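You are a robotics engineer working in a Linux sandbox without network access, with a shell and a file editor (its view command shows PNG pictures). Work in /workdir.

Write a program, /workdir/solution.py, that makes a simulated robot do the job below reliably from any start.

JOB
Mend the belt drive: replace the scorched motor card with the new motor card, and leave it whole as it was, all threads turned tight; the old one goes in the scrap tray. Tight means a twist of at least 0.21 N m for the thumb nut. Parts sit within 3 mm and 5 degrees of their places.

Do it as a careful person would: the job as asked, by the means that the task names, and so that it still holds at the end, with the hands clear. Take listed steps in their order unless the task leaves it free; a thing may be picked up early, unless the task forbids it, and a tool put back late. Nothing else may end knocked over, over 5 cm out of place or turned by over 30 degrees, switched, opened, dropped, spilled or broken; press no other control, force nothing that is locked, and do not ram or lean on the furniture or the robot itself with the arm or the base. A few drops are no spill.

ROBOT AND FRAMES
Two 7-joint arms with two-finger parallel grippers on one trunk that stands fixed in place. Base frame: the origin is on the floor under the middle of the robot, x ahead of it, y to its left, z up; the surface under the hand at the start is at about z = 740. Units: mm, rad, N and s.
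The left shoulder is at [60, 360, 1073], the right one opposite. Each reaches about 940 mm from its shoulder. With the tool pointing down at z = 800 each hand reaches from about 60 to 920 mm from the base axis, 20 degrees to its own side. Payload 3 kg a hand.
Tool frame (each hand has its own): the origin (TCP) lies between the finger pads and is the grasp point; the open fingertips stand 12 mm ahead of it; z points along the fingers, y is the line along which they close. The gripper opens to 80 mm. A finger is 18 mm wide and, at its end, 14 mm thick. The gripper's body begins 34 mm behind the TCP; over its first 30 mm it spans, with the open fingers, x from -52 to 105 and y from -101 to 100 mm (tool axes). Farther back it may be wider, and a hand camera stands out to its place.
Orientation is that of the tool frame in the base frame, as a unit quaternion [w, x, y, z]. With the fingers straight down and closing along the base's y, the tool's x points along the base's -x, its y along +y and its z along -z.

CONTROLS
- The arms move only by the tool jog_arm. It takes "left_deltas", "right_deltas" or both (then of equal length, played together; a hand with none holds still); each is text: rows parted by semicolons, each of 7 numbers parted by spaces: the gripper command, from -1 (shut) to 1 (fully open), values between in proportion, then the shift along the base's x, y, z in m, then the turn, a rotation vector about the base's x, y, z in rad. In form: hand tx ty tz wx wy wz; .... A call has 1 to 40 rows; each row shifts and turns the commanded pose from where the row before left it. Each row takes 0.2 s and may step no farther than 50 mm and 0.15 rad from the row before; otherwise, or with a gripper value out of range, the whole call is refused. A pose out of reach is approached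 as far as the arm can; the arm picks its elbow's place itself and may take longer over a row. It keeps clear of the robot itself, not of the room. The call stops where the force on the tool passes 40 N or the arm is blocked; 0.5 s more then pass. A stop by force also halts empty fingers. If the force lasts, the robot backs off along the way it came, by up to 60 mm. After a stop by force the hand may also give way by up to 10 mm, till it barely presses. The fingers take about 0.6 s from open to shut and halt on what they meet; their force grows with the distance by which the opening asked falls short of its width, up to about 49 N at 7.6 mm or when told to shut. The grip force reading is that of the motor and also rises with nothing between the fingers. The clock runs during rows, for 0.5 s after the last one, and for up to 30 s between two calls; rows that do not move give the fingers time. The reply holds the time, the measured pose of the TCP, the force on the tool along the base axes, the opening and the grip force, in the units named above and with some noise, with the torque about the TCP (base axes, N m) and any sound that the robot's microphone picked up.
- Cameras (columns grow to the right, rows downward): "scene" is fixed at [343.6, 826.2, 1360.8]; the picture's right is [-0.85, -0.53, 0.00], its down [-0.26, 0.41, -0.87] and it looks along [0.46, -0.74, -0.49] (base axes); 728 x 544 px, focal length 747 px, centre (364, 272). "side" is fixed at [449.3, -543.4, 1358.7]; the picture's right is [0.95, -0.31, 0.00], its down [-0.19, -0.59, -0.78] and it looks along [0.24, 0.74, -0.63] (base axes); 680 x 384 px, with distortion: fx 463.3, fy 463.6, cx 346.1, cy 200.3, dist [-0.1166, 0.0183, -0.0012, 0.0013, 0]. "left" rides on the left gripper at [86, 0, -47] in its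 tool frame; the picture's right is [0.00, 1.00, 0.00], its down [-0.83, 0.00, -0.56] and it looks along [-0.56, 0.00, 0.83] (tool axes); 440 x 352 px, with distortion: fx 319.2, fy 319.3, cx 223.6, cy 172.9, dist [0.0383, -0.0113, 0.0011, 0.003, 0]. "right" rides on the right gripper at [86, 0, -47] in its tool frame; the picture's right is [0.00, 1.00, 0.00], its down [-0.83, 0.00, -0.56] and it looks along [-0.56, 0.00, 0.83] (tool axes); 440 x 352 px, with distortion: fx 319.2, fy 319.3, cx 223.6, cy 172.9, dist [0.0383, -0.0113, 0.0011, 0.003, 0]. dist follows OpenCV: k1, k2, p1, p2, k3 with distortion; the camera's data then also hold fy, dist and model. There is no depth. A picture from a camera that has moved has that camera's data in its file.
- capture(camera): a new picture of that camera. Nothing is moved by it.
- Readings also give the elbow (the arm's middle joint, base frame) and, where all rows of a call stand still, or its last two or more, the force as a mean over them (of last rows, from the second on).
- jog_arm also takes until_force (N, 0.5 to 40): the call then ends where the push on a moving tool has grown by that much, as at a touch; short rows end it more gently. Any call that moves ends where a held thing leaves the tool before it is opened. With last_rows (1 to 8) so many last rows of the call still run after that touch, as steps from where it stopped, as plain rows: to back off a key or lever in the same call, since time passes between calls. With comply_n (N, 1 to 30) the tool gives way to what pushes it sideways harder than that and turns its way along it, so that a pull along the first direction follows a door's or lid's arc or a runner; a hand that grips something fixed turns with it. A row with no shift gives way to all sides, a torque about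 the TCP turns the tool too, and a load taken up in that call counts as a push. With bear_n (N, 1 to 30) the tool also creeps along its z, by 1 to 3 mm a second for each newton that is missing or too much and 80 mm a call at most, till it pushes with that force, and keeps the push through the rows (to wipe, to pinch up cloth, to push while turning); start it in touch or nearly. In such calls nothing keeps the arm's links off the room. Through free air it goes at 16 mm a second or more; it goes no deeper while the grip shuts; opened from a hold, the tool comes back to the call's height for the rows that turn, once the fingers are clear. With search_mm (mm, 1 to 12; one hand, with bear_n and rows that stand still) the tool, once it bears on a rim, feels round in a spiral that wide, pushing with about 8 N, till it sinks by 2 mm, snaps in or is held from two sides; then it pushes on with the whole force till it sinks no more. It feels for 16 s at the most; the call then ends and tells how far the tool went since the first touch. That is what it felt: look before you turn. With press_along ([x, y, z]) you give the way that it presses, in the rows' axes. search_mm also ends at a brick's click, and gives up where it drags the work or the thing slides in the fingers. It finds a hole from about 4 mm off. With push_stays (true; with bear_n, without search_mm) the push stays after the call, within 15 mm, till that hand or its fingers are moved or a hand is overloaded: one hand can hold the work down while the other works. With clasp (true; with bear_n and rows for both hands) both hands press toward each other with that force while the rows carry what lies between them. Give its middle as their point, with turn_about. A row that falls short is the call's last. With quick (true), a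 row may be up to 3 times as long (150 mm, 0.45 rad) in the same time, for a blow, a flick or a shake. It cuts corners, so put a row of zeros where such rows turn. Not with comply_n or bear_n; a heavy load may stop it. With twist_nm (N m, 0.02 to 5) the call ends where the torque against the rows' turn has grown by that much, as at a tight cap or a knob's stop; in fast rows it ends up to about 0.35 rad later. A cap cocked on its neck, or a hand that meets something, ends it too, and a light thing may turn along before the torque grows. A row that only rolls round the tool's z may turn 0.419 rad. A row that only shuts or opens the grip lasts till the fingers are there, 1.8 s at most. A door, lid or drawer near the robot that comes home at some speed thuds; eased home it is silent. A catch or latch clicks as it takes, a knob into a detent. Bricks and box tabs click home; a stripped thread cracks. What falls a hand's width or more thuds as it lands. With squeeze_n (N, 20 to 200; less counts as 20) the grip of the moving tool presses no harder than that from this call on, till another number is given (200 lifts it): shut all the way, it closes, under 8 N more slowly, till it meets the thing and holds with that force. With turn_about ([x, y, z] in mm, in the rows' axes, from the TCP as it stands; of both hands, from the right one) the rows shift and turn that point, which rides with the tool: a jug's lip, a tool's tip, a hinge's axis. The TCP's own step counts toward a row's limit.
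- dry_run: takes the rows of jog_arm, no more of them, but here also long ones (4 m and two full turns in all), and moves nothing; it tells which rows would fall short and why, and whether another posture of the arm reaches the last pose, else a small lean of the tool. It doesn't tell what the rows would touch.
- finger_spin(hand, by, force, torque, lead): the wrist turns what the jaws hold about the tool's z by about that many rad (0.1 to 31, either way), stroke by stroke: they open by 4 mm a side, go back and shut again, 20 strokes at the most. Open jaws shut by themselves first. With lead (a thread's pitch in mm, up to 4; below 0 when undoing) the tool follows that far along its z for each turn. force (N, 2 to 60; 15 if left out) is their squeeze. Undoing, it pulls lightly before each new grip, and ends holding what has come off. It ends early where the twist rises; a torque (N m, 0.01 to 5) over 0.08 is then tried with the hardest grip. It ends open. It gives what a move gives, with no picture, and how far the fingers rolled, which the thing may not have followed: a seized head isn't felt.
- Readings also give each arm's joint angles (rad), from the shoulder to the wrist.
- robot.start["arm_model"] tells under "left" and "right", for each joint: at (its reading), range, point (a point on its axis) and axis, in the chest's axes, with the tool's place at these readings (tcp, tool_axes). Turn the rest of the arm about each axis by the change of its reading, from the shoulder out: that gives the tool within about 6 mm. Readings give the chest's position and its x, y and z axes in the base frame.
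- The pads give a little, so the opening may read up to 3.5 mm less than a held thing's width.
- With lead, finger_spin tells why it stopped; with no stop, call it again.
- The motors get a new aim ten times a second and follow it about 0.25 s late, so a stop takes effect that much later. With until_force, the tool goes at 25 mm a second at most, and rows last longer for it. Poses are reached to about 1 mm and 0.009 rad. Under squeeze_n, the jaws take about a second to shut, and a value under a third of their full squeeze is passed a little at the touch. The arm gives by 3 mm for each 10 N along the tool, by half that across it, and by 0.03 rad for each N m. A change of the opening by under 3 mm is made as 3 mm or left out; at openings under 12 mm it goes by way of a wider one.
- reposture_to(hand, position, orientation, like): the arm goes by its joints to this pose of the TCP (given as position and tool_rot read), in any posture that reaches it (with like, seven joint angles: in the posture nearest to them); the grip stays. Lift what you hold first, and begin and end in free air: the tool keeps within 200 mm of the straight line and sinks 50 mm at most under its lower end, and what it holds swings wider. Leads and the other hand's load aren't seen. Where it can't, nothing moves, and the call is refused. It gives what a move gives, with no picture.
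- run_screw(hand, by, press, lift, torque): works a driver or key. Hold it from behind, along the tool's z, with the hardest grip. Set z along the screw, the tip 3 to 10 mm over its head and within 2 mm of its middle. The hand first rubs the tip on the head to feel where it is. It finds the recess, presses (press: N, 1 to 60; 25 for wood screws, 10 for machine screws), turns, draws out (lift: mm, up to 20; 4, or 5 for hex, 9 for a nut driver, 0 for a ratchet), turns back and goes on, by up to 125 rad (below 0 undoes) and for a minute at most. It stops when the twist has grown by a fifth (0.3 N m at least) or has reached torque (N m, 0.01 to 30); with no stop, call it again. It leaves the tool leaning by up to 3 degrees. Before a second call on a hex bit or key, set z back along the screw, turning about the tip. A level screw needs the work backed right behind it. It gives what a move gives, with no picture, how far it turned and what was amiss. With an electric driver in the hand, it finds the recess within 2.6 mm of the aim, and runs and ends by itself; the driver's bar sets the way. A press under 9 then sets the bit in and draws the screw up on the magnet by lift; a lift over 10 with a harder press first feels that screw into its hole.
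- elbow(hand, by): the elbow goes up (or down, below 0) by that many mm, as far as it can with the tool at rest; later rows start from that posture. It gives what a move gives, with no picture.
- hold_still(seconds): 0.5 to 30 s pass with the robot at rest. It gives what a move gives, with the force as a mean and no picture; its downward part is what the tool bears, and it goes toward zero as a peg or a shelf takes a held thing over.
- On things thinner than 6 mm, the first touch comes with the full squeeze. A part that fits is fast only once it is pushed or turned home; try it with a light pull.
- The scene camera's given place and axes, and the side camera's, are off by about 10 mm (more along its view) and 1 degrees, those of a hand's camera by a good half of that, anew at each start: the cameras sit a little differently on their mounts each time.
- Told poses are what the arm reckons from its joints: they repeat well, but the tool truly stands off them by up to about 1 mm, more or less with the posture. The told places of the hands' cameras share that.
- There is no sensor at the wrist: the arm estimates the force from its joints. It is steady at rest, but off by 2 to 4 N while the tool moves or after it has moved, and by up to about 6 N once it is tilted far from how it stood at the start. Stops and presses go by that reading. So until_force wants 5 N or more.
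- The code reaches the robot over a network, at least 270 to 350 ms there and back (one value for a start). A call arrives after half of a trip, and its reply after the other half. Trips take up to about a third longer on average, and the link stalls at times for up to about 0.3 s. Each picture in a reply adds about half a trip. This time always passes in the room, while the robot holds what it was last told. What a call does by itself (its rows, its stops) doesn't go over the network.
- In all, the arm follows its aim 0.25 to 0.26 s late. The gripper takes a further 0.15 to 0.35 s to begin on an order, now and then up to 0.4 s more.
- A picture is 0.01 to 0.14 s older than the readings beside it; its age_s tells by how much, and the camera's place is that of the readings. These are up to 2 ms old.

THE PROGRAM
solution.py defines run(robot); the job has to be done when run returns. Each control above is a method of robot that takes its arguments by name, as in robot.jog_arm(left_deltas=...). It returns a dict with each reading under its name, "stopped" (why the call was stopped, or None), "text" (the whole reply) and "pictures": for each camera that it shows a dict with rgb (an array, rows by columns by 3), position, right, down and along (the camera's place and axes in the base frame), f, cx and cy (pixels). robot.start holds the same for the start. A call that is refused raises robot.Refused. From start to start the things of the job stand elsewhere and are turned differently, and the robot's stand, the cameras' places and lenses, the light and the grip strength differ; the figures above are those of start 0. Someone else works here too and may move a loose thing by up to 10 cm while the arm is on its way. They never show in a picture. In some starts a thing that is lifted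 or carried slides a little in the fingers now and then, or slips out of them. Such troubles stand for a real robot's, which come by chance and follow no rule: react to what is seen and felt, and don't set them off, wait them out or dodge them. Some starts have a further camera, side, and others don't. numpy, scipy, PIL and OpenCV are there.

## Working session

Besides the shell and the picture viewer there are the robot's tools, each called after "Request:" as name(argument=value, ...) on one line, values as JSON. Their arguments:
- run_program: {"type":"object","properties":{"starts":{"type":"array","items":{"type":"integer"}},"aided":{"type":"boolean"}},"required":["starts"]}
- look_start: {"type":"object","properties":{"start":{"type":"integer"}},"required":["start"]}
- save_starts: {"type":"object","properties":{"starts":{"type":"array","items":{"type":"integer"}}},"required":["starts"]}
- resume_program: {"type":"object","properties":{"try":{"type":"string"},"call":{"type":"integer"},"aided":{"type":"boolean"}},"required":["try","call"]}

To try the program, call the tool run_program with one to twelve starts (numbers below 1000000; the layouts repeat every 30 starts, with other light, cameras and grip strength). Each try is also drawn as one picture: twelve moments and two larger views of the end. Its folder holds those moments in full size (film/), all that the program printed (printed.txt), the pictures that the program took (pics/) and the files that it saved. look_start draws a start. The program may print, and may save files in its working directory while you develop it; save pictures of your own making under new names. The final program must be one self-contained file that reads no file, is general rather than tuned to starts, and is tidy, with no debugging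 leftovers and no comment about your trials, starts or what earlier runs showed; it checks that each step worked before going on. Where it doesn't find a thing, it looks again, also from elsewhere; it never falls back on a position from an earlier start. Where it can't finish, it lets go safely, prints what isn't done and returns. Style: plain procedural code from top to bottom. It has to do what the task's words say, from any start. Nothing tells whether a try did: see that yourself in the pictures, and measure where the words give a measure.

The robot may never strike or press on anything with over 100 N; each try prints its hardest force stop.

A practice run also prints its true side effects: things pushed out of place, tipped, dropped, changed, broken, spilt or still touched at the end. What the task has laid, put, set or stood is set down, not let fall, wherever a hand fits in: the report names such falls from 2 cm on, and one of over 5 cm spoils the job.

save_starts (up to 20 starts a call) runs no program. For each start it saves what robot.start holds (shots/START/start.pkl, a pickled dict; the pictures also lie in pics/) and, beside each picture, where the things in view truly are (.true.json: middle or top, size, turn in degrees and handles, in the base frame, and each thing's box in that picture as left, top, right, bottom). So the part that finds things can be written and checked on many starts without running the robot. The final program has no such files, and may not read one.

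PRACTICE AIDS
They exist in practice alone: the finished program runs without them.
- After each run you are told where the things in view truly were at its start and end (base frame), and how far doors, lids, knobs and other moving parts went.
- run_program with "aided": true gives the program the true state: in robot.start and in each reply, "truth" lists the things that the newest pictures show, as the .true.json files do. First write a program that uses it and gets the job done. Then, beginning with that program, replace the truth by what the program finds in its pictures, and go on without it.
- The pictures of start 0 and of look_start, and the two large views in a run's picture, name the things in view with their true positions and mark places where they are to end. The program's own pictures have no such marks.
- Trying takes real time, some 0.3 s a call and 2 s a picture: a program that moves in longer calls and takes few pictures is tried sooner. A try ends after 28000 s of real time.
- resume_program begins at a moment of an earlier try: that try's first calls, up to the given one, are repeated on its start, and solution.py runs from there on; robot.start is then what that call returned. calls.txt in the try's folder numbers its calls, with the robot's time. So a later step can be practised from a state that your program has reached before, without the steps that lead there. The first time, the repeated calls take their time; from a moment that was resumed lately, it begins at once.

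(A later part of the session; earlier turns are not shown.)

```bash
cd /workdir; wc -l src/*.py; ls dev runs | head -120; cat dev/build.sh
```

```text
  173 src/a_geom.py
  108 src/b_parts.py
  315 src/c_vision.py
  210 src/d_motion.py
  256 src/e_plan.py
  216 src/f_handle.py
  313 src/g_rescue.py
  359 src/h_job.py
 1950 total
dev:
base.py
build.sh
cal0.pkl
ctx.sh
e1.py
e10.py
e11.py
e12.py
e13.py
e2.py
e3.py
e4.py
e5.py
e6.py
e7.py
e8.py
e9.py
geo.py
lay.py
lay2.py
lg.sh
maps.pkl
mock.py
mock_extra.py
mont.py
mv.py
off.py
s1.py
s2.py
s3.py
s4.py
s5.py
s6.py
s7.py
s8.py
s9.py
slides.py
src_bak1
src_bak2
src_bak3
src_bak4
src_bak5
src_bak6
t1.py
t2.py
t3.py
t4.py
t5.py
t6.py
t7.py
t8.py
topd.py
u1.py
u2.py
u3.py
u4.py
u5.py
u6.py
vis.py
wrap.py

runs:
003_start0
004_start0
005_start0
005_start9
006_start0
008_start0
009_start0
010_start0
011_start0
012_start0
013_start31
013_start32
013_start33
013_start34
013_start35
013_start37
013_start38
013_start41
013_start42
013_start51
013_start52
013_start59
014_start0
014_start35
014_start37
014_start41
014_start52
014_start59
015_start59
016_start0
016_start35
016_start37
016_start41
016_start52
016_start59
017_start0
017_start32
017_start34
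017_start35
017_start37
017_start41
017_start52
017_start59
018_start0
019_start0
020_start0
021_start36
021_start40
021_start43
021_start44
021_start45
021_start46
021_start47
021_start48
021_start49
021_start50
021_start53
cd /workdir; cat src/[a-h]_*.py dev/wrap.py "$@" > solution.py; python -c "exec(open('solution.py').read())"
```

```bash
cd /workdir; cat src/h_job.py src/g_rescue.py
```

```text
# ---------------------------------------------------------------- the steps of the job

STROKE = 298.0
WRIST_MIDDLE = -45.0
LEAD = 1 / 360
TIGHT = 0.3
ATTEMPTS = 8


def survey():
    views = [view_from(hand, T) for hand, T in SURVEY]
    for thing in (drive, holder, tray):
        if not seek(views, thing):
            find('left', thing)
    hand = 'left' if spare_reach('left', drive['pose'] @ drive['grip']) > 5 else 'right'
    calibrate_camera(hand)
    for thing in (holder, tray):
        seek(views, thing)
    for view in views:
        chart(view, (drive, holder, tray))


def set_drive_down(hand):
    feel(hand, -32, 22, pace=2)
    let_go(hand)


def carry_drive(end):
    """Carries the closed drive by its handle, just above the bench."""
    def spare(choice):
        return min(spare_reach(choice[0], T @ choice[1]) for T in (drive['pose'], end))

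    if gap(drive['pose'], end)[0] < 15 and gap(drive['pose'], end)[1] < 5:
        return
    hand, grip = max(product(SIDE, grips(drive)), key=lambda choice: min(spare(choice), 10))
    if not calibrated[hand]:
        calibrate_camera(hand)
    start = reach_for(hand, drive, grip)
    drive.setdefault('home', start)
    stations = plan_carry(start, end, standing(holder, tray))
    if stations is None:
        raise Setback('there is no free way for the drive')
    grasp(hand, drive, grip, start, drive['width'])
    rest_height = pose_of(hand)[2, 3]
    for _ in range(4):
        if pose_of(hand)[2, 3] < rest_height + 5:
            go(hand, at_height(pose_of(hand), rest_height + 11), pace=3, slack=20)
    for T in stations:
        go(hand, at_height(T @ grip, rest_height + 8), pace=10, slack=15)
    set_drive_down(hand)
    look_over(hand, drive, 240)
    if gap(drive['pose'], end)[0] > 15:
        raise Setback('the drive is not where it was to stand')


def return_drive():
    if 'home' in drive:
        carry_drive(drive['home'])


def fetch_holder():
    """Draws the holder nearer by the new card's tab until the card can be taken from above."""
    look_over('left', holder)
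    for _ in range(8):
        start, pinch = holder['pose'], pinch_on_tab()
        target = plan_fetch(grown(relief(standing(*on_bench(holder))), 10))
        if target is start:
            return
        if target is None:
            break
        longest = 110 if pinch[1, 3] > -3 else 35  # a pinch at the tab's edge lets the holder rock
        target, goal = between(start, target, min(1, longest / gap(start, target)[0])), start @ pinch
        travel('left', moved(goal, z=30), 54)
        settle('left', moved(goal, z=20))
        feel('left', goal[2, 3] - pose_of('left')[2, 3])
        if 28 < set_jaws('left', 0, squeeze_n=200) < 35:
            go('left', target @ pinch, pace=6)
            holder['pose'] = target
        set_jaws('left', 54)
        go('left', moved(pose_of('left'), z=30), pace=10)
        look_over('left', holder)
        holder['drawn'] = holder.get('drawn', 0) + (holder['pose'] - start)[:2, 3]
    raise Setback('the new card is out of reach')


def return_holder():
    """Pushes the empty holder back by as much as it was drawn."""
    if 'drawn' not in holder:
        return
    look_over('left', holder)
    home = holder.setdefault('home', moved(holder['pose'], *-holder['drawn']))
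    for _ in range(3):
        start, end = plan_push(home, grown(relief(standing(drive, tray)), 10))
        if start is None or gap(holder['pose'], home)[0] < 20:
            break
        travel('left', moved(start, z=25), 80)
        if feel('left', start[2, 3] - 4 - pose_of('left')[2, 3], pace=2):
            go('left', moved(pose_of('left'), z=3))
        send('left', route('left', [at_height(end, pose_of('left')[2, 3])], 5), until_force=15)
        holder['pose'] = moved(holder['pose'], *(pose_of('left') - start)[:2, 3]) @ frame(y=-16)
        go('left', moved(pose_of('left'), *(start - end)[:2, 3] * 0.1, 30), pace=10)
        look_over('left', holder)
    if gap(holder['pose'], home)[0] > 45:
        raise Setback('the card holder is not back in its place')


def allot_parking():
    chart(view_from(*SURVEY[-1]), (drive, holder, tray))
    laying = plan_scrapping(drive['pose'])[2]
    plans = laying is not None and plan_parking(drive['pose'], holder['pose'], laying, (32, 16, 10, 6))
    if not plans:
        raise Setback('there is no room on the bench for the parts')
    for thing, (hand, grip, place) in zip(PARKING_ORDER, plans):
        thing.update(hold=(hand, grip), place=place)


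def wind_back(hand, nut, to_angle):
    """Opens the fingers round the nut and rolls the wrist to that angle."""
    here, opening = pose_of(hand), nut['opening']
    if send(hand, [(opening, here)] + roll_steps(here, opening, to_angle - wrist_angle(hand))):
        raise Setback('the fingers caught on the nut')


def stroke(hand, nut, height, angle, squeeze, **options):
    """Centres open fingers on the nut at that height over its seat, shuts them and turns. Tells if it was stopped."""
    start, steps = pose_of(hand), []
    if jaws[hand]:
        middle = moved(whereabouts(nut) @ nut['grip'], z=np.clip(height, 0, nut['rests']))[:3, 3]
        off = middle - start[:3, 3]
        start = fingers_down(*start[:3, 3] + off * (np.abs(off) > 0.8), attitude(hand, start)[1])
        steps = [(jaws[hand], start)]
    stopped = send(hand, steps + [(0, start)] + roll_steps(start, 0, angle), squeeze_n=squeeze, **options)
    if abs(reading(hand, 'width') - nut['width']) > 3:
        nut['fallen'] = True
        raise Setback('the fingers lost the nut')
    return bool(stopped)


def undo_nut(hand, nut, grip):
    """Turns the nut until a light pull takes it off its stud."""
    reach_for(hand, nut, grip)
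    for count in range(14):
        wind_back(hand, nut, WRIST_MIDDLE - STROKE / 2)
        stroke(hand, nut, count * STROKE * LEAD, STROKE, 200)
        if count < 7:
            continue
        before = pose_of(hand)
        held[hand] = dict(thing=nut, grip=grip, width=nut['width'], slide=np.zeros(6), grasp=inv(grip))
        rest_on(nut, None)
        if not feel(hand, 12, 8) and pose_of(hand)[2, 3] > before[2, 3] + 8:
            return
        held[hand] = None
        rest_on(nut, drive)
        go(hand, before)
    raise Setback('the thumb nut does not come off')


def run_down(hand, nut):
    """Runs a nut that has just been set on its stud nearly down, in a grip too light to harm the thread."""
    height, squeeze = nut['rests'], 200
    for _ in range(8):
        before = wrist_angle(hand)
        angle = min(before - WRIST_MIDDLE + STROKE / 2, (height - 0.45) / LEAD)
        stopped = stroke(hand, nut, height, -angle, squeeze, twist_nm=0.6)
        height, squeeze = height - (before - wrist_angle(hand)) * LEAD, 20
        if stopped or height < 0.6:
            break
        wind_back(hand, nut, WRIST_MIDDLE + STROKE / 2)
    wind_back(hand, nut, WRIST_MIDDLE)


def tighten_nut(hand, nut):
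    """Turns the nut in the hardest grip until it has twice in a row stood the twist without turning on."""
    height, stops = (whereabouts(nut) @ nut['grip'])[2, 3] + 1.5, 0
    for _ in range(10):
        if not stops:
            go(hand, at_height(pose_of(hand), height), pace=5, opening=nut['opening'])
        link['reading'] = link['robot'].finger_spin(hand=hand, by=8, force=60, torque=TIGHT, lead=LEAD * 360)
        jaws[hand] = reading(hand, 'width')
        stops = stops + 1 if link['reading']['stopped'] else 0
        if stops > 1 and abs(link['reading']['fingers rolled']) < 0.3:
            return go(hand, moved(pose_of(hand), z=40), pace=15, opening=nut['opening'])
    raise Setback('the thumb nut does not come tight')


def park(thing):
    """Takes the part off the drive, or from wherever it has got to, and sets it aside."""
    if not make_ready(thing, may_lie=True):
        return
    hand, grip = thing['hold']
    (undo_nut if thing['on'] is drive and thing['name'] == 'thumb nut' else pick)(hand, thing, grip)
    put_down(hand)
    if thing['fallen']:
        raise Setback(f"the {thing['name']} did not come down flat")


def check_seated(hand, thing, grip):
    view = inspect(hand, drive, lambda: hover(hand, whereabouts(thing) @ grip))
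    doubt = (0.5, 0.5, 4, 0.5, 0.5, 0.5) if thing['glossy'] else (3, 3, 3, 2, 2, 2)
    T, quality = fit_free([view], thing['shape'], whereabouts(thing), doubt, (3, 2, 1.5, 1))
    if quality < SURE or gap(T, whereabouts(thing))[0] > 4:
        thing['fallen'] = True
        make_ready(thing)
        if thing['on'] is not drive:
            raise Setback(f"the {thing['name']} did not sit in its place")


def fetch(hand, thing, grip):
    """Measures the part's seat with an empty hand, then picks the part up. Returns the seat."""
    inspect(hand, drive, lambda: hover(hand, drive['pose'] @ thing['seat'] @ grip))
    pick(hand, thing, grip)
    return drive['pose'] @ thing['seat']


def refit(thing):
    make_ready(thing)
    hand, grip = thing['hold']
    if thing['on'] is None:
        put(hand, fetch(hand, thing, grip), drive)
    check_seated(hand, thing, grip)


def refit_nut(nut):
    make_ready(nut)
    hand, grip = nut['hold']
    if nut['on'] is None:
        lower(hand, fetch(hand, nut, grip), drive)
        rest_on(hand_over(hand), drive)
        run_down(hand, nut)
    else:
        reach_for(hand, nut, grip)
        wind_back(hand, nut, WRIST_MIDDLE)
    tighten_nut(hand, nut)
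    check_seated(hand, nut, grip)


def lay_in_tray(hand):
    """Leans the card into the tray and lets it sink onto the floor on the opening fingers."""
    look_over(hand, tray, 320)
    measure_grasp(hand)
    T = plan_laying(hand, held[hand]['grasp'], grown(relief(standing(*on_bench(tray))), 10))[0]
    if T is None:
        raise Setback('the scrap tray is out of reach')
    travel(hand, moved(T, z=30))
    feel(hand, T[2, 3] - 2 - pose_of(hand)[2, 3])
    if pose_of(hand)[2, 3] > T[2, 3] + 14:
        raise Setback('the scorched card does not reach the floor of the tray')
    here = pose_of(hand)
    hand_over(hand)['fallen'] = True
    send(hand, [(opening, here) for opening in range(16, 81, 8)])
    go(hand, here @ frame(z=-30), pace=5)


def scrap_old_card():
    if old_card['on'] is None and not any(held.values()):
        find_part(old_card)
        way = old_card['on'] is None and plan_rescue(old_card, surroundings(old_card))
        if way:
            rescue(old_card, *way[:4])
    if old_card['on'] is drive:
        hand, grip = plan_scrapping(drive['pose'])[:2]
        pick(hand, old_card, grip)
    for hand in SIDE:
        if held[hand]:
            lay_in_tray(hand)
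    view = look_over(nearer_hand(tray), tray)
    uv = pixels(view, apply(inv(camera(view)) @ tray['pose'], lattice([box(0, 0, 170, 100, 7, 7, RED)], 5)))
    column, row = np.round(uv[open_to_view(view, uv)]).astype(int).T
    if np.mean(view['colours'][row, column] != RED) < 0.2:
        raise Setback('the scorched card is not in the tray')


def fit_new_card():
    """Lowers the new card onto its connector and presses it home with the shut fingertips."""
    if held['left']:
        look_over('left', drive)
        put('left', drive['pose'] @ new_card['seat'], drive)
    make_ready(new_card)
    if new_card['on'] is holder:
        look_over('left', holder)
        if not card_within_reach(holder['pose'], surroundings(holder)[0], 0):
            fetch_holder()
        ends = whereabouts(new_card), drive['pose'] @ new_card['seat']
        grip = max(grips(new_card), key=lambda g: min(spare_reach('left', T @ g) for T in ends))
        put('left', fetch('left', new_card, grip), drive)
    home = whereabouts(new_card) @ fingers_down(z=84.4)
    travel('left', moved(home, z=20), 0)
    for force in (25, 32, 38):
        feel('left', home[2, 3] - 16 - pose_of('left')[2, 3], force, pace=1.2)
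        if 'snap' in link['reading']['text'] or pose_of('left')[2, 3] < home[2, 3] + 1:
            go('left', moved(home, z=40), pace=15)
            return check_seated('left', new_card, new_card['grip'])
        go('left', moved(home, z=10), pace=15)
    go('left', moved(home, z=40), pace=15)
    pick('left', new_card, new_card['grip'])
    raise Setback('the new card does not go home')


def set_up():
    carry_drive(plan_work_spot())
    for hand in SIDE:
        if not calibrated[hand]:
            calibrate_camera(hand)


def recover():
    """After a setback, lifts both hands clear and puts down what they hold. A card is kept for another try."""
    for hand in SIDE:
        thing = held[hand] and held[hand]['thing']
        if thing is drive:
            set_drive_down(hand)
        elif not thing and jaws[hand] == 0:
            set_jaws(hand, min(reading(hand, 'width') + 10, 80), squeeze_n=200)
        here = pose_of(hand)
        if here[2, 3] < clear_height(hand, here) - 5:
            feel(hand, clear_height(hand, here) - here[2, 3], 25)
        if abs(wrist_angle(hand) - WRIST_MIDDLE) > 130:
            send(hand, roll_steps(pose_of(hand), jaws[hand], 60 * np.sign(WRIST_MIDDLE - wrist_angle(hand))))
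        if held[hand] and (thing['fallen'] or thing['shape']['solids'] is not CARD):
            put_down(hand)


def persist(step, *arguments):
    """Runs a step, and again after each setback. Tells whether it was done."""
    for attempt in range(ATTEMPTS):
        try:
            if attempt:
                recover()
            step(*arguments)
            return True
        except (Setback, link['robot'].Refused) as trouble:
            print(f'Setback: {trouble}.')
    return False


def withdraw():
    """Puts down whatever is still held and brings both hands clear of the work."""
    old_card['fallen'] = new_card['fallen'] = True
    recover()
    for hand in SIDE:
        travel(hand, idle_pose(hand))


def run(robot):
    link.update(robot=robot, reading=robot.start)
    steps = [('find the drive, the new card and the tray', survey),
             ('bring the drive within reach', set_up),
             ('bring the new card within reach', fetch_holder),
             ('find room for the parts', allot_parking)]
    steps += [(f"take off the {t['name']}", park, t) for t in CASING]
    steps += [('put the scorched card in the tray', scrap_old_card), ('fit the new card', fit_new_card)]
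    steps += [(f"refit the {t['name']}", refit_nut if t['name'] == 'thumb nut' else refit, t) for t in CASING[::-1]]
    tidying = [('put the card holder back', return_holder), ('put the drive back', return_drive)]
    while steps and persist(*steps[0][1:]):
        steps.pop(0)
    undone = steps + tidying if steps else [step for step in tidying if not persist(step[1])]
    persist(withdraw)
    if undone:
        print('Not done: ' + '; '.join(step[0] for step in undone) + '.')
# ---------------------------------------------------------------- parts that have been moved or have fallen

FOUND = 0.53
LEANS = (0, 15, -15, 30, -23, 42)
TILTS = rolled(22, -22, 45, -45) + [frame(pitch=angle) for angle in (22, -22, 45, -45)]
< truncated lines 365-391 >
... 0.06))
    return max(((np.sqrt(edges * np.sort(alike(S))[-len(seeing):].mean()) + bonus, S) for S, edges, bonus in fits
                if lowest(shape, S) > TABLE - 2.5), key=lambda scored: scored[0], default=(0.0, T))


def locate(views, thing, postures, levels):
    """Looks for the part in these postures and near these heights over the bench: (quality, pose)."""
    shape, heights, found = thing['all_round'], surroundings(thing)[1], [(0.0, thing['pose'])]
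    size = np.sort(np.ptp(shape['corners'], axis=0))
    for view, level in product(views, levels):
        patches = blobs(view, thing['colours'], TABLE + level + size[0] / 2, 0.3 * size[0] * size[1], 2 * size @ size)
        places = [(point, 30) for point in patches[:5]] + [(middle_of(thing), 110)] * (len(views) > 1)
        for (point, radius), posture in product(places, postures):
            yaws = range(0, 180 if 1 < tilt_of(posture) < 179 else thing['period'], 15)
            guesses = [laid_at(shape, frame(yaw=yaw) @ posture, *point[:2], TABLE + level) for yaw in yaws]
            T, quality = search(view, shape, guesses, radius, keep=1)
            if quality > 0.3:
                quality, T = confirm(views, view, shape, T)
                if can_lie(thing, T, heights):
                    found.append((quality + 0.04 * (tilt_of(T) > 60), T))  # a part on its side shows more to bear out
        if max(quality for quality, _ in found) > 0.85:
            break
    return max(found, key=lambda scored: scored[0])


def nearer_hand(thing):
    """The hand that is nearer to the thing; one that is out already is let off a little."""
    return min(SIDE, key=lambda hand: np.linalg.norm(middle_of(thing) - shoulder(hand))
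               - 150 * (gap(pose_of(hand), idle_pose(hand))[0] > 30))


def sits_at(thing, seat):
    """Whether the part is in that seat. A nut whose middle is over its stud can only be on it."""
    off, play = inv(seat) @ thing['pose'], 3 + 2 * thing['glossy']
    shift = centre_of(thing['shape'], off) - centre_of(thing['shape'], frame(z=thing['rests'] / 2))
    square = tilt_of(off) < 5 and abs(wrap(yaw_of(off), thing['period'])) < 8
    return np.hypot(*shift[:2]) < play and abs(shift[2]) < play + thing['rests'] / 2 and (square or thing['glossy'])


def look_round(thing):
    """Looks for the part from three sides round where it was last. Notes how it lies, and if it is in its seat."""
    hand = nearer_hand(thing)
    views = [view_from(hand, viewpoint(hand, middle_of(thing), 320, turn * SIDE[hand])) for turn in (0, 70, -70)]
    quality, T = locate(views, thing, thing['postures'], (0, 60, 120))
    if quality < 0.7:
        better, leaning = locate(views, thing, TILTS, (0, 60, 120))
        if better > max(quality + 0.06 * (quality > FOUND), FOUND):
            quality, T = better, leaning
    if quality < FOUND:
        return False
    turn = yaw_of(thing['pose']) - yaw_of(T)
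    thing.update(pose=T @ frame(yaw=turn - wrap(turn, thing['period'])), fallen=False)
    for carrier in [drive, holder] if thing is new_card else [drive]:
        if sits_at(thing, whereabouts(dict(thing, on=carrier))):
            rest_on(thing, carrier)
    return True


def find_part(thing):
    """Makes sure of where a loose part is, if need be by searching the whole bench."""
    hand = nearer_hand(thing)
    if not thing['fallen'] and recognise(view_from(hand, viewpoint(hand, middle_of(thing), 270)), thing):
        return
    if look_round(thing):
        return
    for eye, station in SECOND_SURVEY + SURVEY:
        quality, T = locate([view_from(eye, station)], thing, thing['postures'], [0])
        if quality > FOUND:
            thing['pose'] = frame(*centre_of(thing['shape'], T)[:2], TABLE, yaw_of(thing['pose']))
            if look_round(thing):
                return
    raise Setback(f"the {thing['name']} is not to be seen")


def surroundings(thing):
    """The heights round the part: as they are, for the fingers, and widened, for the hand."""
    heights = relief(standing(*on_bench(thing)))
    return heights, grown(heights, 8)


def fingers_caught(T, opening, heights):
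    """How many points of the open fingers would meet something on their way down to T."""
    pair = [box(0, side * (opening / 2 + 7), 18, 14, -30, 12, DARK) for side in (-1, 1)]
    points = apply(T, lattice(pair, 6))
    return (points[:, 2] - TABLE < heights[cells(points)]).sum()


def untried(thing, T):
    return all(gap(T, barred)[0] > 8 or gap(T, barred)[1] > 20 for barred in thing['barred'])


def plan_grip(thing, T, room):
    """A hand and a grip that suit the part as it stands at T and also suit its seat, or None."""
    if tilt_of(T) > 2 or not thing['hold']:
        return None
    for hand, grip in [thing['hold'], *product(thing['hands'], grips(thing))]:
        if (spare_reach(hand, drive['pose'] @ thing['seat'] @ grip) > 5 and hand_fits(hand, T @ grip, room[1], 8)
                and not fingers_caught(T @ grip, thing['opening'], room[0]) and untried(thing, T @ grip)):
            return hand, grip
    return None


def pinches(thing, T, room):
    """Ways to take the part, lying at T, by a handle: hand, grip, width and the turn about its own axis in use."""
    found, floor = [], lowest(thing['all_round'], T) + 2
    for yaw, (point, axis, width), sign in product(range(0, 360, thing['period']), thing['handles'], (1, -1)):
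        S = T @ frame(yaw=yaw)
        point, across = apply(S, point), sign * S[:3, :3] @ axis
        if abs(across[2]) > 0.6:
            continue
        heading, roll = np.degrees([np.arctan2(-across[0], across[1]), np.arcsin(across[2])])
        for lean in LEANS:
            P = frame(yaw=heading, roll=roll) @ fingers_down(pitch=lean)
            P = moved(P, *point[:2], max(point[2] - 8, floor) - apply(P, fingers(width)['corners'])[:, 2].min())
            hands = [hand for hand in SIDE if hand_fits(hand, P, room[1], 8)]
            if hands and untried(thing, P) and not fingers_caught(P, width + 4, room[0]):
                cost = fingers_caught(P, width + 14, room[0]) + abs(lean) / 50 + abs(roll) / 20 + gap(P, T)[0] / 100
                found += [(cost, hand, inv(T) @ P, width, yaw) for hand in hands]
    return [pinch[1:] for pinch in sorted(found, key=lambda pinch: pinch[0])]


def vacancies(thing, room, roomy=False):
    """Free spots on the bench: the part's own place and those near it, or else the ones with most room round them."""
    reserved = [(t['shape']['solids'], t['place']) for t in PARKING_ORDER
                if t['on'] and t is not thing and new_card['on'] is not drive]
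    free = (grown(~bare, 12) == 0) & (grown(relief(standing(*on_bench(thing)) + reserved), 12) == 0)
    own, places = thing['place'], GRID[::6, ::6].reshape(-1, 3)
    cost = np.linalg.norm(places - (thing['pose'] if own is None else own)[:3, 3], axis=1)
    if roomy:
        cost = 0.1 * cost + np.abs(places[:, 0] - 620) / 2 - np.minimum(distance_to(room[0] > 0)[cells(places)], 170)
    length, width, height = np.ptp(thing['shape']['corners'], axis=0)
    floor = [box(0, 0, length + 16, max(width, height) + 16, 0, 1, OTHER)]
    spots = list(islice(free_poses(floor, places[np.argsort(cost)], free, range(-180, 180, 45)), 0, 1800, 3))
    own_is_free = own is not None and not room[0][footprint(thing['shape']['solids'], own)].any()
    return [own] + spots if own_is_free and not roomy else spots


def layings(hand, shape, grip, T, spots, room, drop=0):
    """The spots on which the hand can lay down its load, held as in T, each with the pose that goes with it."""
    if hand_clear(laid_at(shape, T, 0, 0, TABLE + drop) @ grip, np.zeros(bare.shape)):
        for spot in spots:
            target = laid_at(shape, spot @ T, *spot[:2, 3], spot[2, 3] + drop)
            if hand_fits(hand, target @ grip, room[1], 12):
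                yield spot, target


def rescues(thing, T, posture, spots, room):
    """Ways to bring the part from T into the posture: hand, grip, width, where it is let go and where it then lies.

    Where the hand cannot lean far enough, a low part is let go a little short of its posture and tips into it.
    """
    shape, choices = thing['all_round'], pinches(thing, T, room)
    low = np.ptp(apply(posture, shape['corners'])[:, 2]) < 30
    for short, drop in [(0, 0)] + [(10, 0), (18, 0), (12, 9), (20, 9)] * int(low):
        for hand, grip, width, yaw in choices:
            S = posture @ frame(yaw=-yaw) if tilt_of(posture) else posture
            lean = attitude(hand, S @ grip)[0]
            angle = np.linalg.norm(lean)
            if short <= angle < 66 + short and abs((S @ grip)[2, 1]) < 0.3:
                ways = layings(hand, shape, grip, turned(S, -lean * short / max(angle, 1)), spots, room, drop)
                for spot, target in islice(ways, 30):
                    yield hand, grip, width, target, laid_at(shape, spot @ S, *spot[:3, 3])


def last_moves(thing, T, spots, room):
    """Moves from T that stand the part ready on the bench, or bring the scorched card into the tray."""
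    if thing is old_card:
        return rescues(thing, T, thing['postures'][1], [tray['pose'] @ frame(z=4, yaw=a) for a in (0, 180)], room)
    return (way for way in rescues(thing, T, frame(), spots, room) if plan_grip(thing, way[-1], room))


def first_move(thing, T, spots, room, more):
    """A move from T after which so many more, by way of other postures, end with one of the last moves."""
    if not more:
        return next(last_moves(thing, T, spots, room), None)
    steady = thing['postures'][1:] if thing['shape']['solids'] is CARD else thing['postures']
    ways = (way for posture in steady for way in islice(rescues(thing, T, posture, spots, room), 8))
    return next((way for way in ways if first_move(thing, way[-1], spots, room, more - 1)), None)


def plan_rescue(thing, room):
    spots = vacancies(thing, room, roomy=tilt_of(thing['pose']) > 50)
    return next(filter(None, (first_move(thing, thing['pose'], spots, room, more) for more in range(3))), None)


def rescue(thing, hand, grip, width, target):
    """Takes the part where it lies, by this grip, and lets it go at the target."""
    goal = thing['pose'] @ grip
    travel(hand, hover(hand, goal))
    descend(hand, thing, goal, width + (6 if fingers_caught(goal, width + 12, surroundings(thing)[0]) else 12))
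    thing['fallen'] = True
    grasp(hand, thing, grip, thing['pose'], width)
    lift(hand, 20 if thing['pose'][2, 3] < TABLE + 30 else 60)
    put(hand, target)


def pushers(thing, along):
    """Tool frames with the shut fingertips low behind the part, the most central and upright ones first."""
    middle, across = middle_of(thing), np.cross(Z, along)
    outline = apply(thing['pose'], lattice(thing['all_round']['solids'][:1], 4)) - middle
    for share, lean, turn in product((0, 0.35, -0.35, 0.7, -0.7), LEANS, range(0, 360, 90)):
        aside = share * np.abs(outline @ across).max()
        rear = (outline @ along)[np.abs(outline @ across - aside) < 18].min()
        P = fingers_down(yaw=np.degrees(np.arctan2(along[1], along[0])) + turn, pitch=lean)
        yield laid_at(fingers(0), P, *(middle + aside * across + (rear - 21) * along)[:2], TABLE + 2.5)


def plan_shove(thing, room):
    """A hand, where its fingertips start, and a shift along the bench that pushes the part into the open."""
    T, solids = thing['pose'], thing['all_round']['solids']
    outline, own = apply(T, lattice(solids[:1], 6)), footprint(solids, T)
    free = own | ((room[0] == 0) & ((grown(~bare, 8) == 0) | (grown(own, 12) > 0)))
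    space, heights = distance_to(room[0] > 45), grown(room[0], 4)
    shifts = [apply(frame(yaw=a), length * X) for length in (50, 90, 130) for a in range(0, 360, 10)]
    shifts.sort(key=lambda s: 0.3 * np.linalg.norm(s) + 0.3 * s[0] - min(space[cells(middle_of(thing) + s)], 130))
    for shift in shifts:
        if free[cells(outline + np.linspace(0, 1, 12)[:, None, None] * shift)].all():
            for P, hand in product(pushers(thing, unit(shift)), SIDE) if pinches(thing, moved(T, *shift), room) else []:
                way = (moved(P, *t * shift) for t in (0, 1, 0.5))
                if untried(thing, P) and all(hand_fits(hand, S, heights) and not fingers_caught(S, 0, heights) for S in way):
                    return hand, P, shift
    return None


def shove(thing, hand, start, shift):
    """Pushes the part along the bench with the shut fingertips."""
    travel(hand, hover(hand, start), 0)
    settle(hand, moved(start, z=25))
    thing['fallen'] = True
    thing['barred'].append(start)
    if sink(hand, start[2, 3], 3):
        send(hand, route(hand, [moved(pose_of(hand), *shift)], 5), until_force=12)
        thing['pose'] = moved(thing['pose'], *(pose_of(hand) - start)[:2, 3])
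    go(hand, moved(pose_of(hand), *-3 * unit(shift)[:2], 40), pace=15)


def make_ready(thing, may_lie=False):
    """Sees to it that a loose part is where the job can go on with it, and notes the hand and grip for it there.

    Where it may lie, a part that is found on the open bench is left alone. Tells whether it is to be taken.
    """
    if thing['on'] is cover or (thing['on'] and thing['fallen']):
        look_over(nearer_hand(drive), drive)
        thing['pose'] = whereabouts(thing)
        rest_on(thing, None)
    for _ in range(6):
        if thing['on'] is None:
            find_part(thing)
        if thing['on']:
            return True
        room, shape, T = surroundings(thing), thing['all_round'], thing['pose']
        if may_lie and lowest(shape, T) < TABLE + 2.5 and room[0][footprint(shape['solids'], T)].mean() < 3:
            return False
        if hold := plan_grip(thing, T, room):
            thing['hold'] = hold
            return True
        if way := plan_rescue(thing, room):
            rescue(thing, *way[:4])
        elif way := lowest(shape, T) < TABLE + 3 and plan_shove(thing, room):
            shove(thing, *way)
        else:
            break
    thing.update(fallen=True, barred=[])
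    raise Setback(f"the {thing['name']} cannot be taken where it lies")


def put_down(hand):
    """Sets a nut down on the cover, and any other load on its own place on the bench or the nearest free one."""
    thing, grasp = held[hand]['thing'], held[hand]['grasp']
    if thing['name'] == 'thumb nut' and not thing['fallen']:
        target, here = whereabouts(cover) @ thing['perch'], pose_of(hand)
        if gap(here, target)[0] < 60:
            go(hand, moved(here, *(target - here)[:2, 3], 10), pace=15)
        put(hand, target)
        return rest_on(thing, None if thing['fallen'] else cover)
    room, T = surroundings(thing), pose_of(hand) @ grasp if thing['fallen'] else frame()
    for _, target in layings(hand, thing['all_round'], inv(grasp), T, vacancies(thing, room), room):
        if thing['fallen'] or plan_grip(thing, target, room):
            return put(hand, target)
    raise Setback(f"there is no room to put the {thing['name']} down")
```

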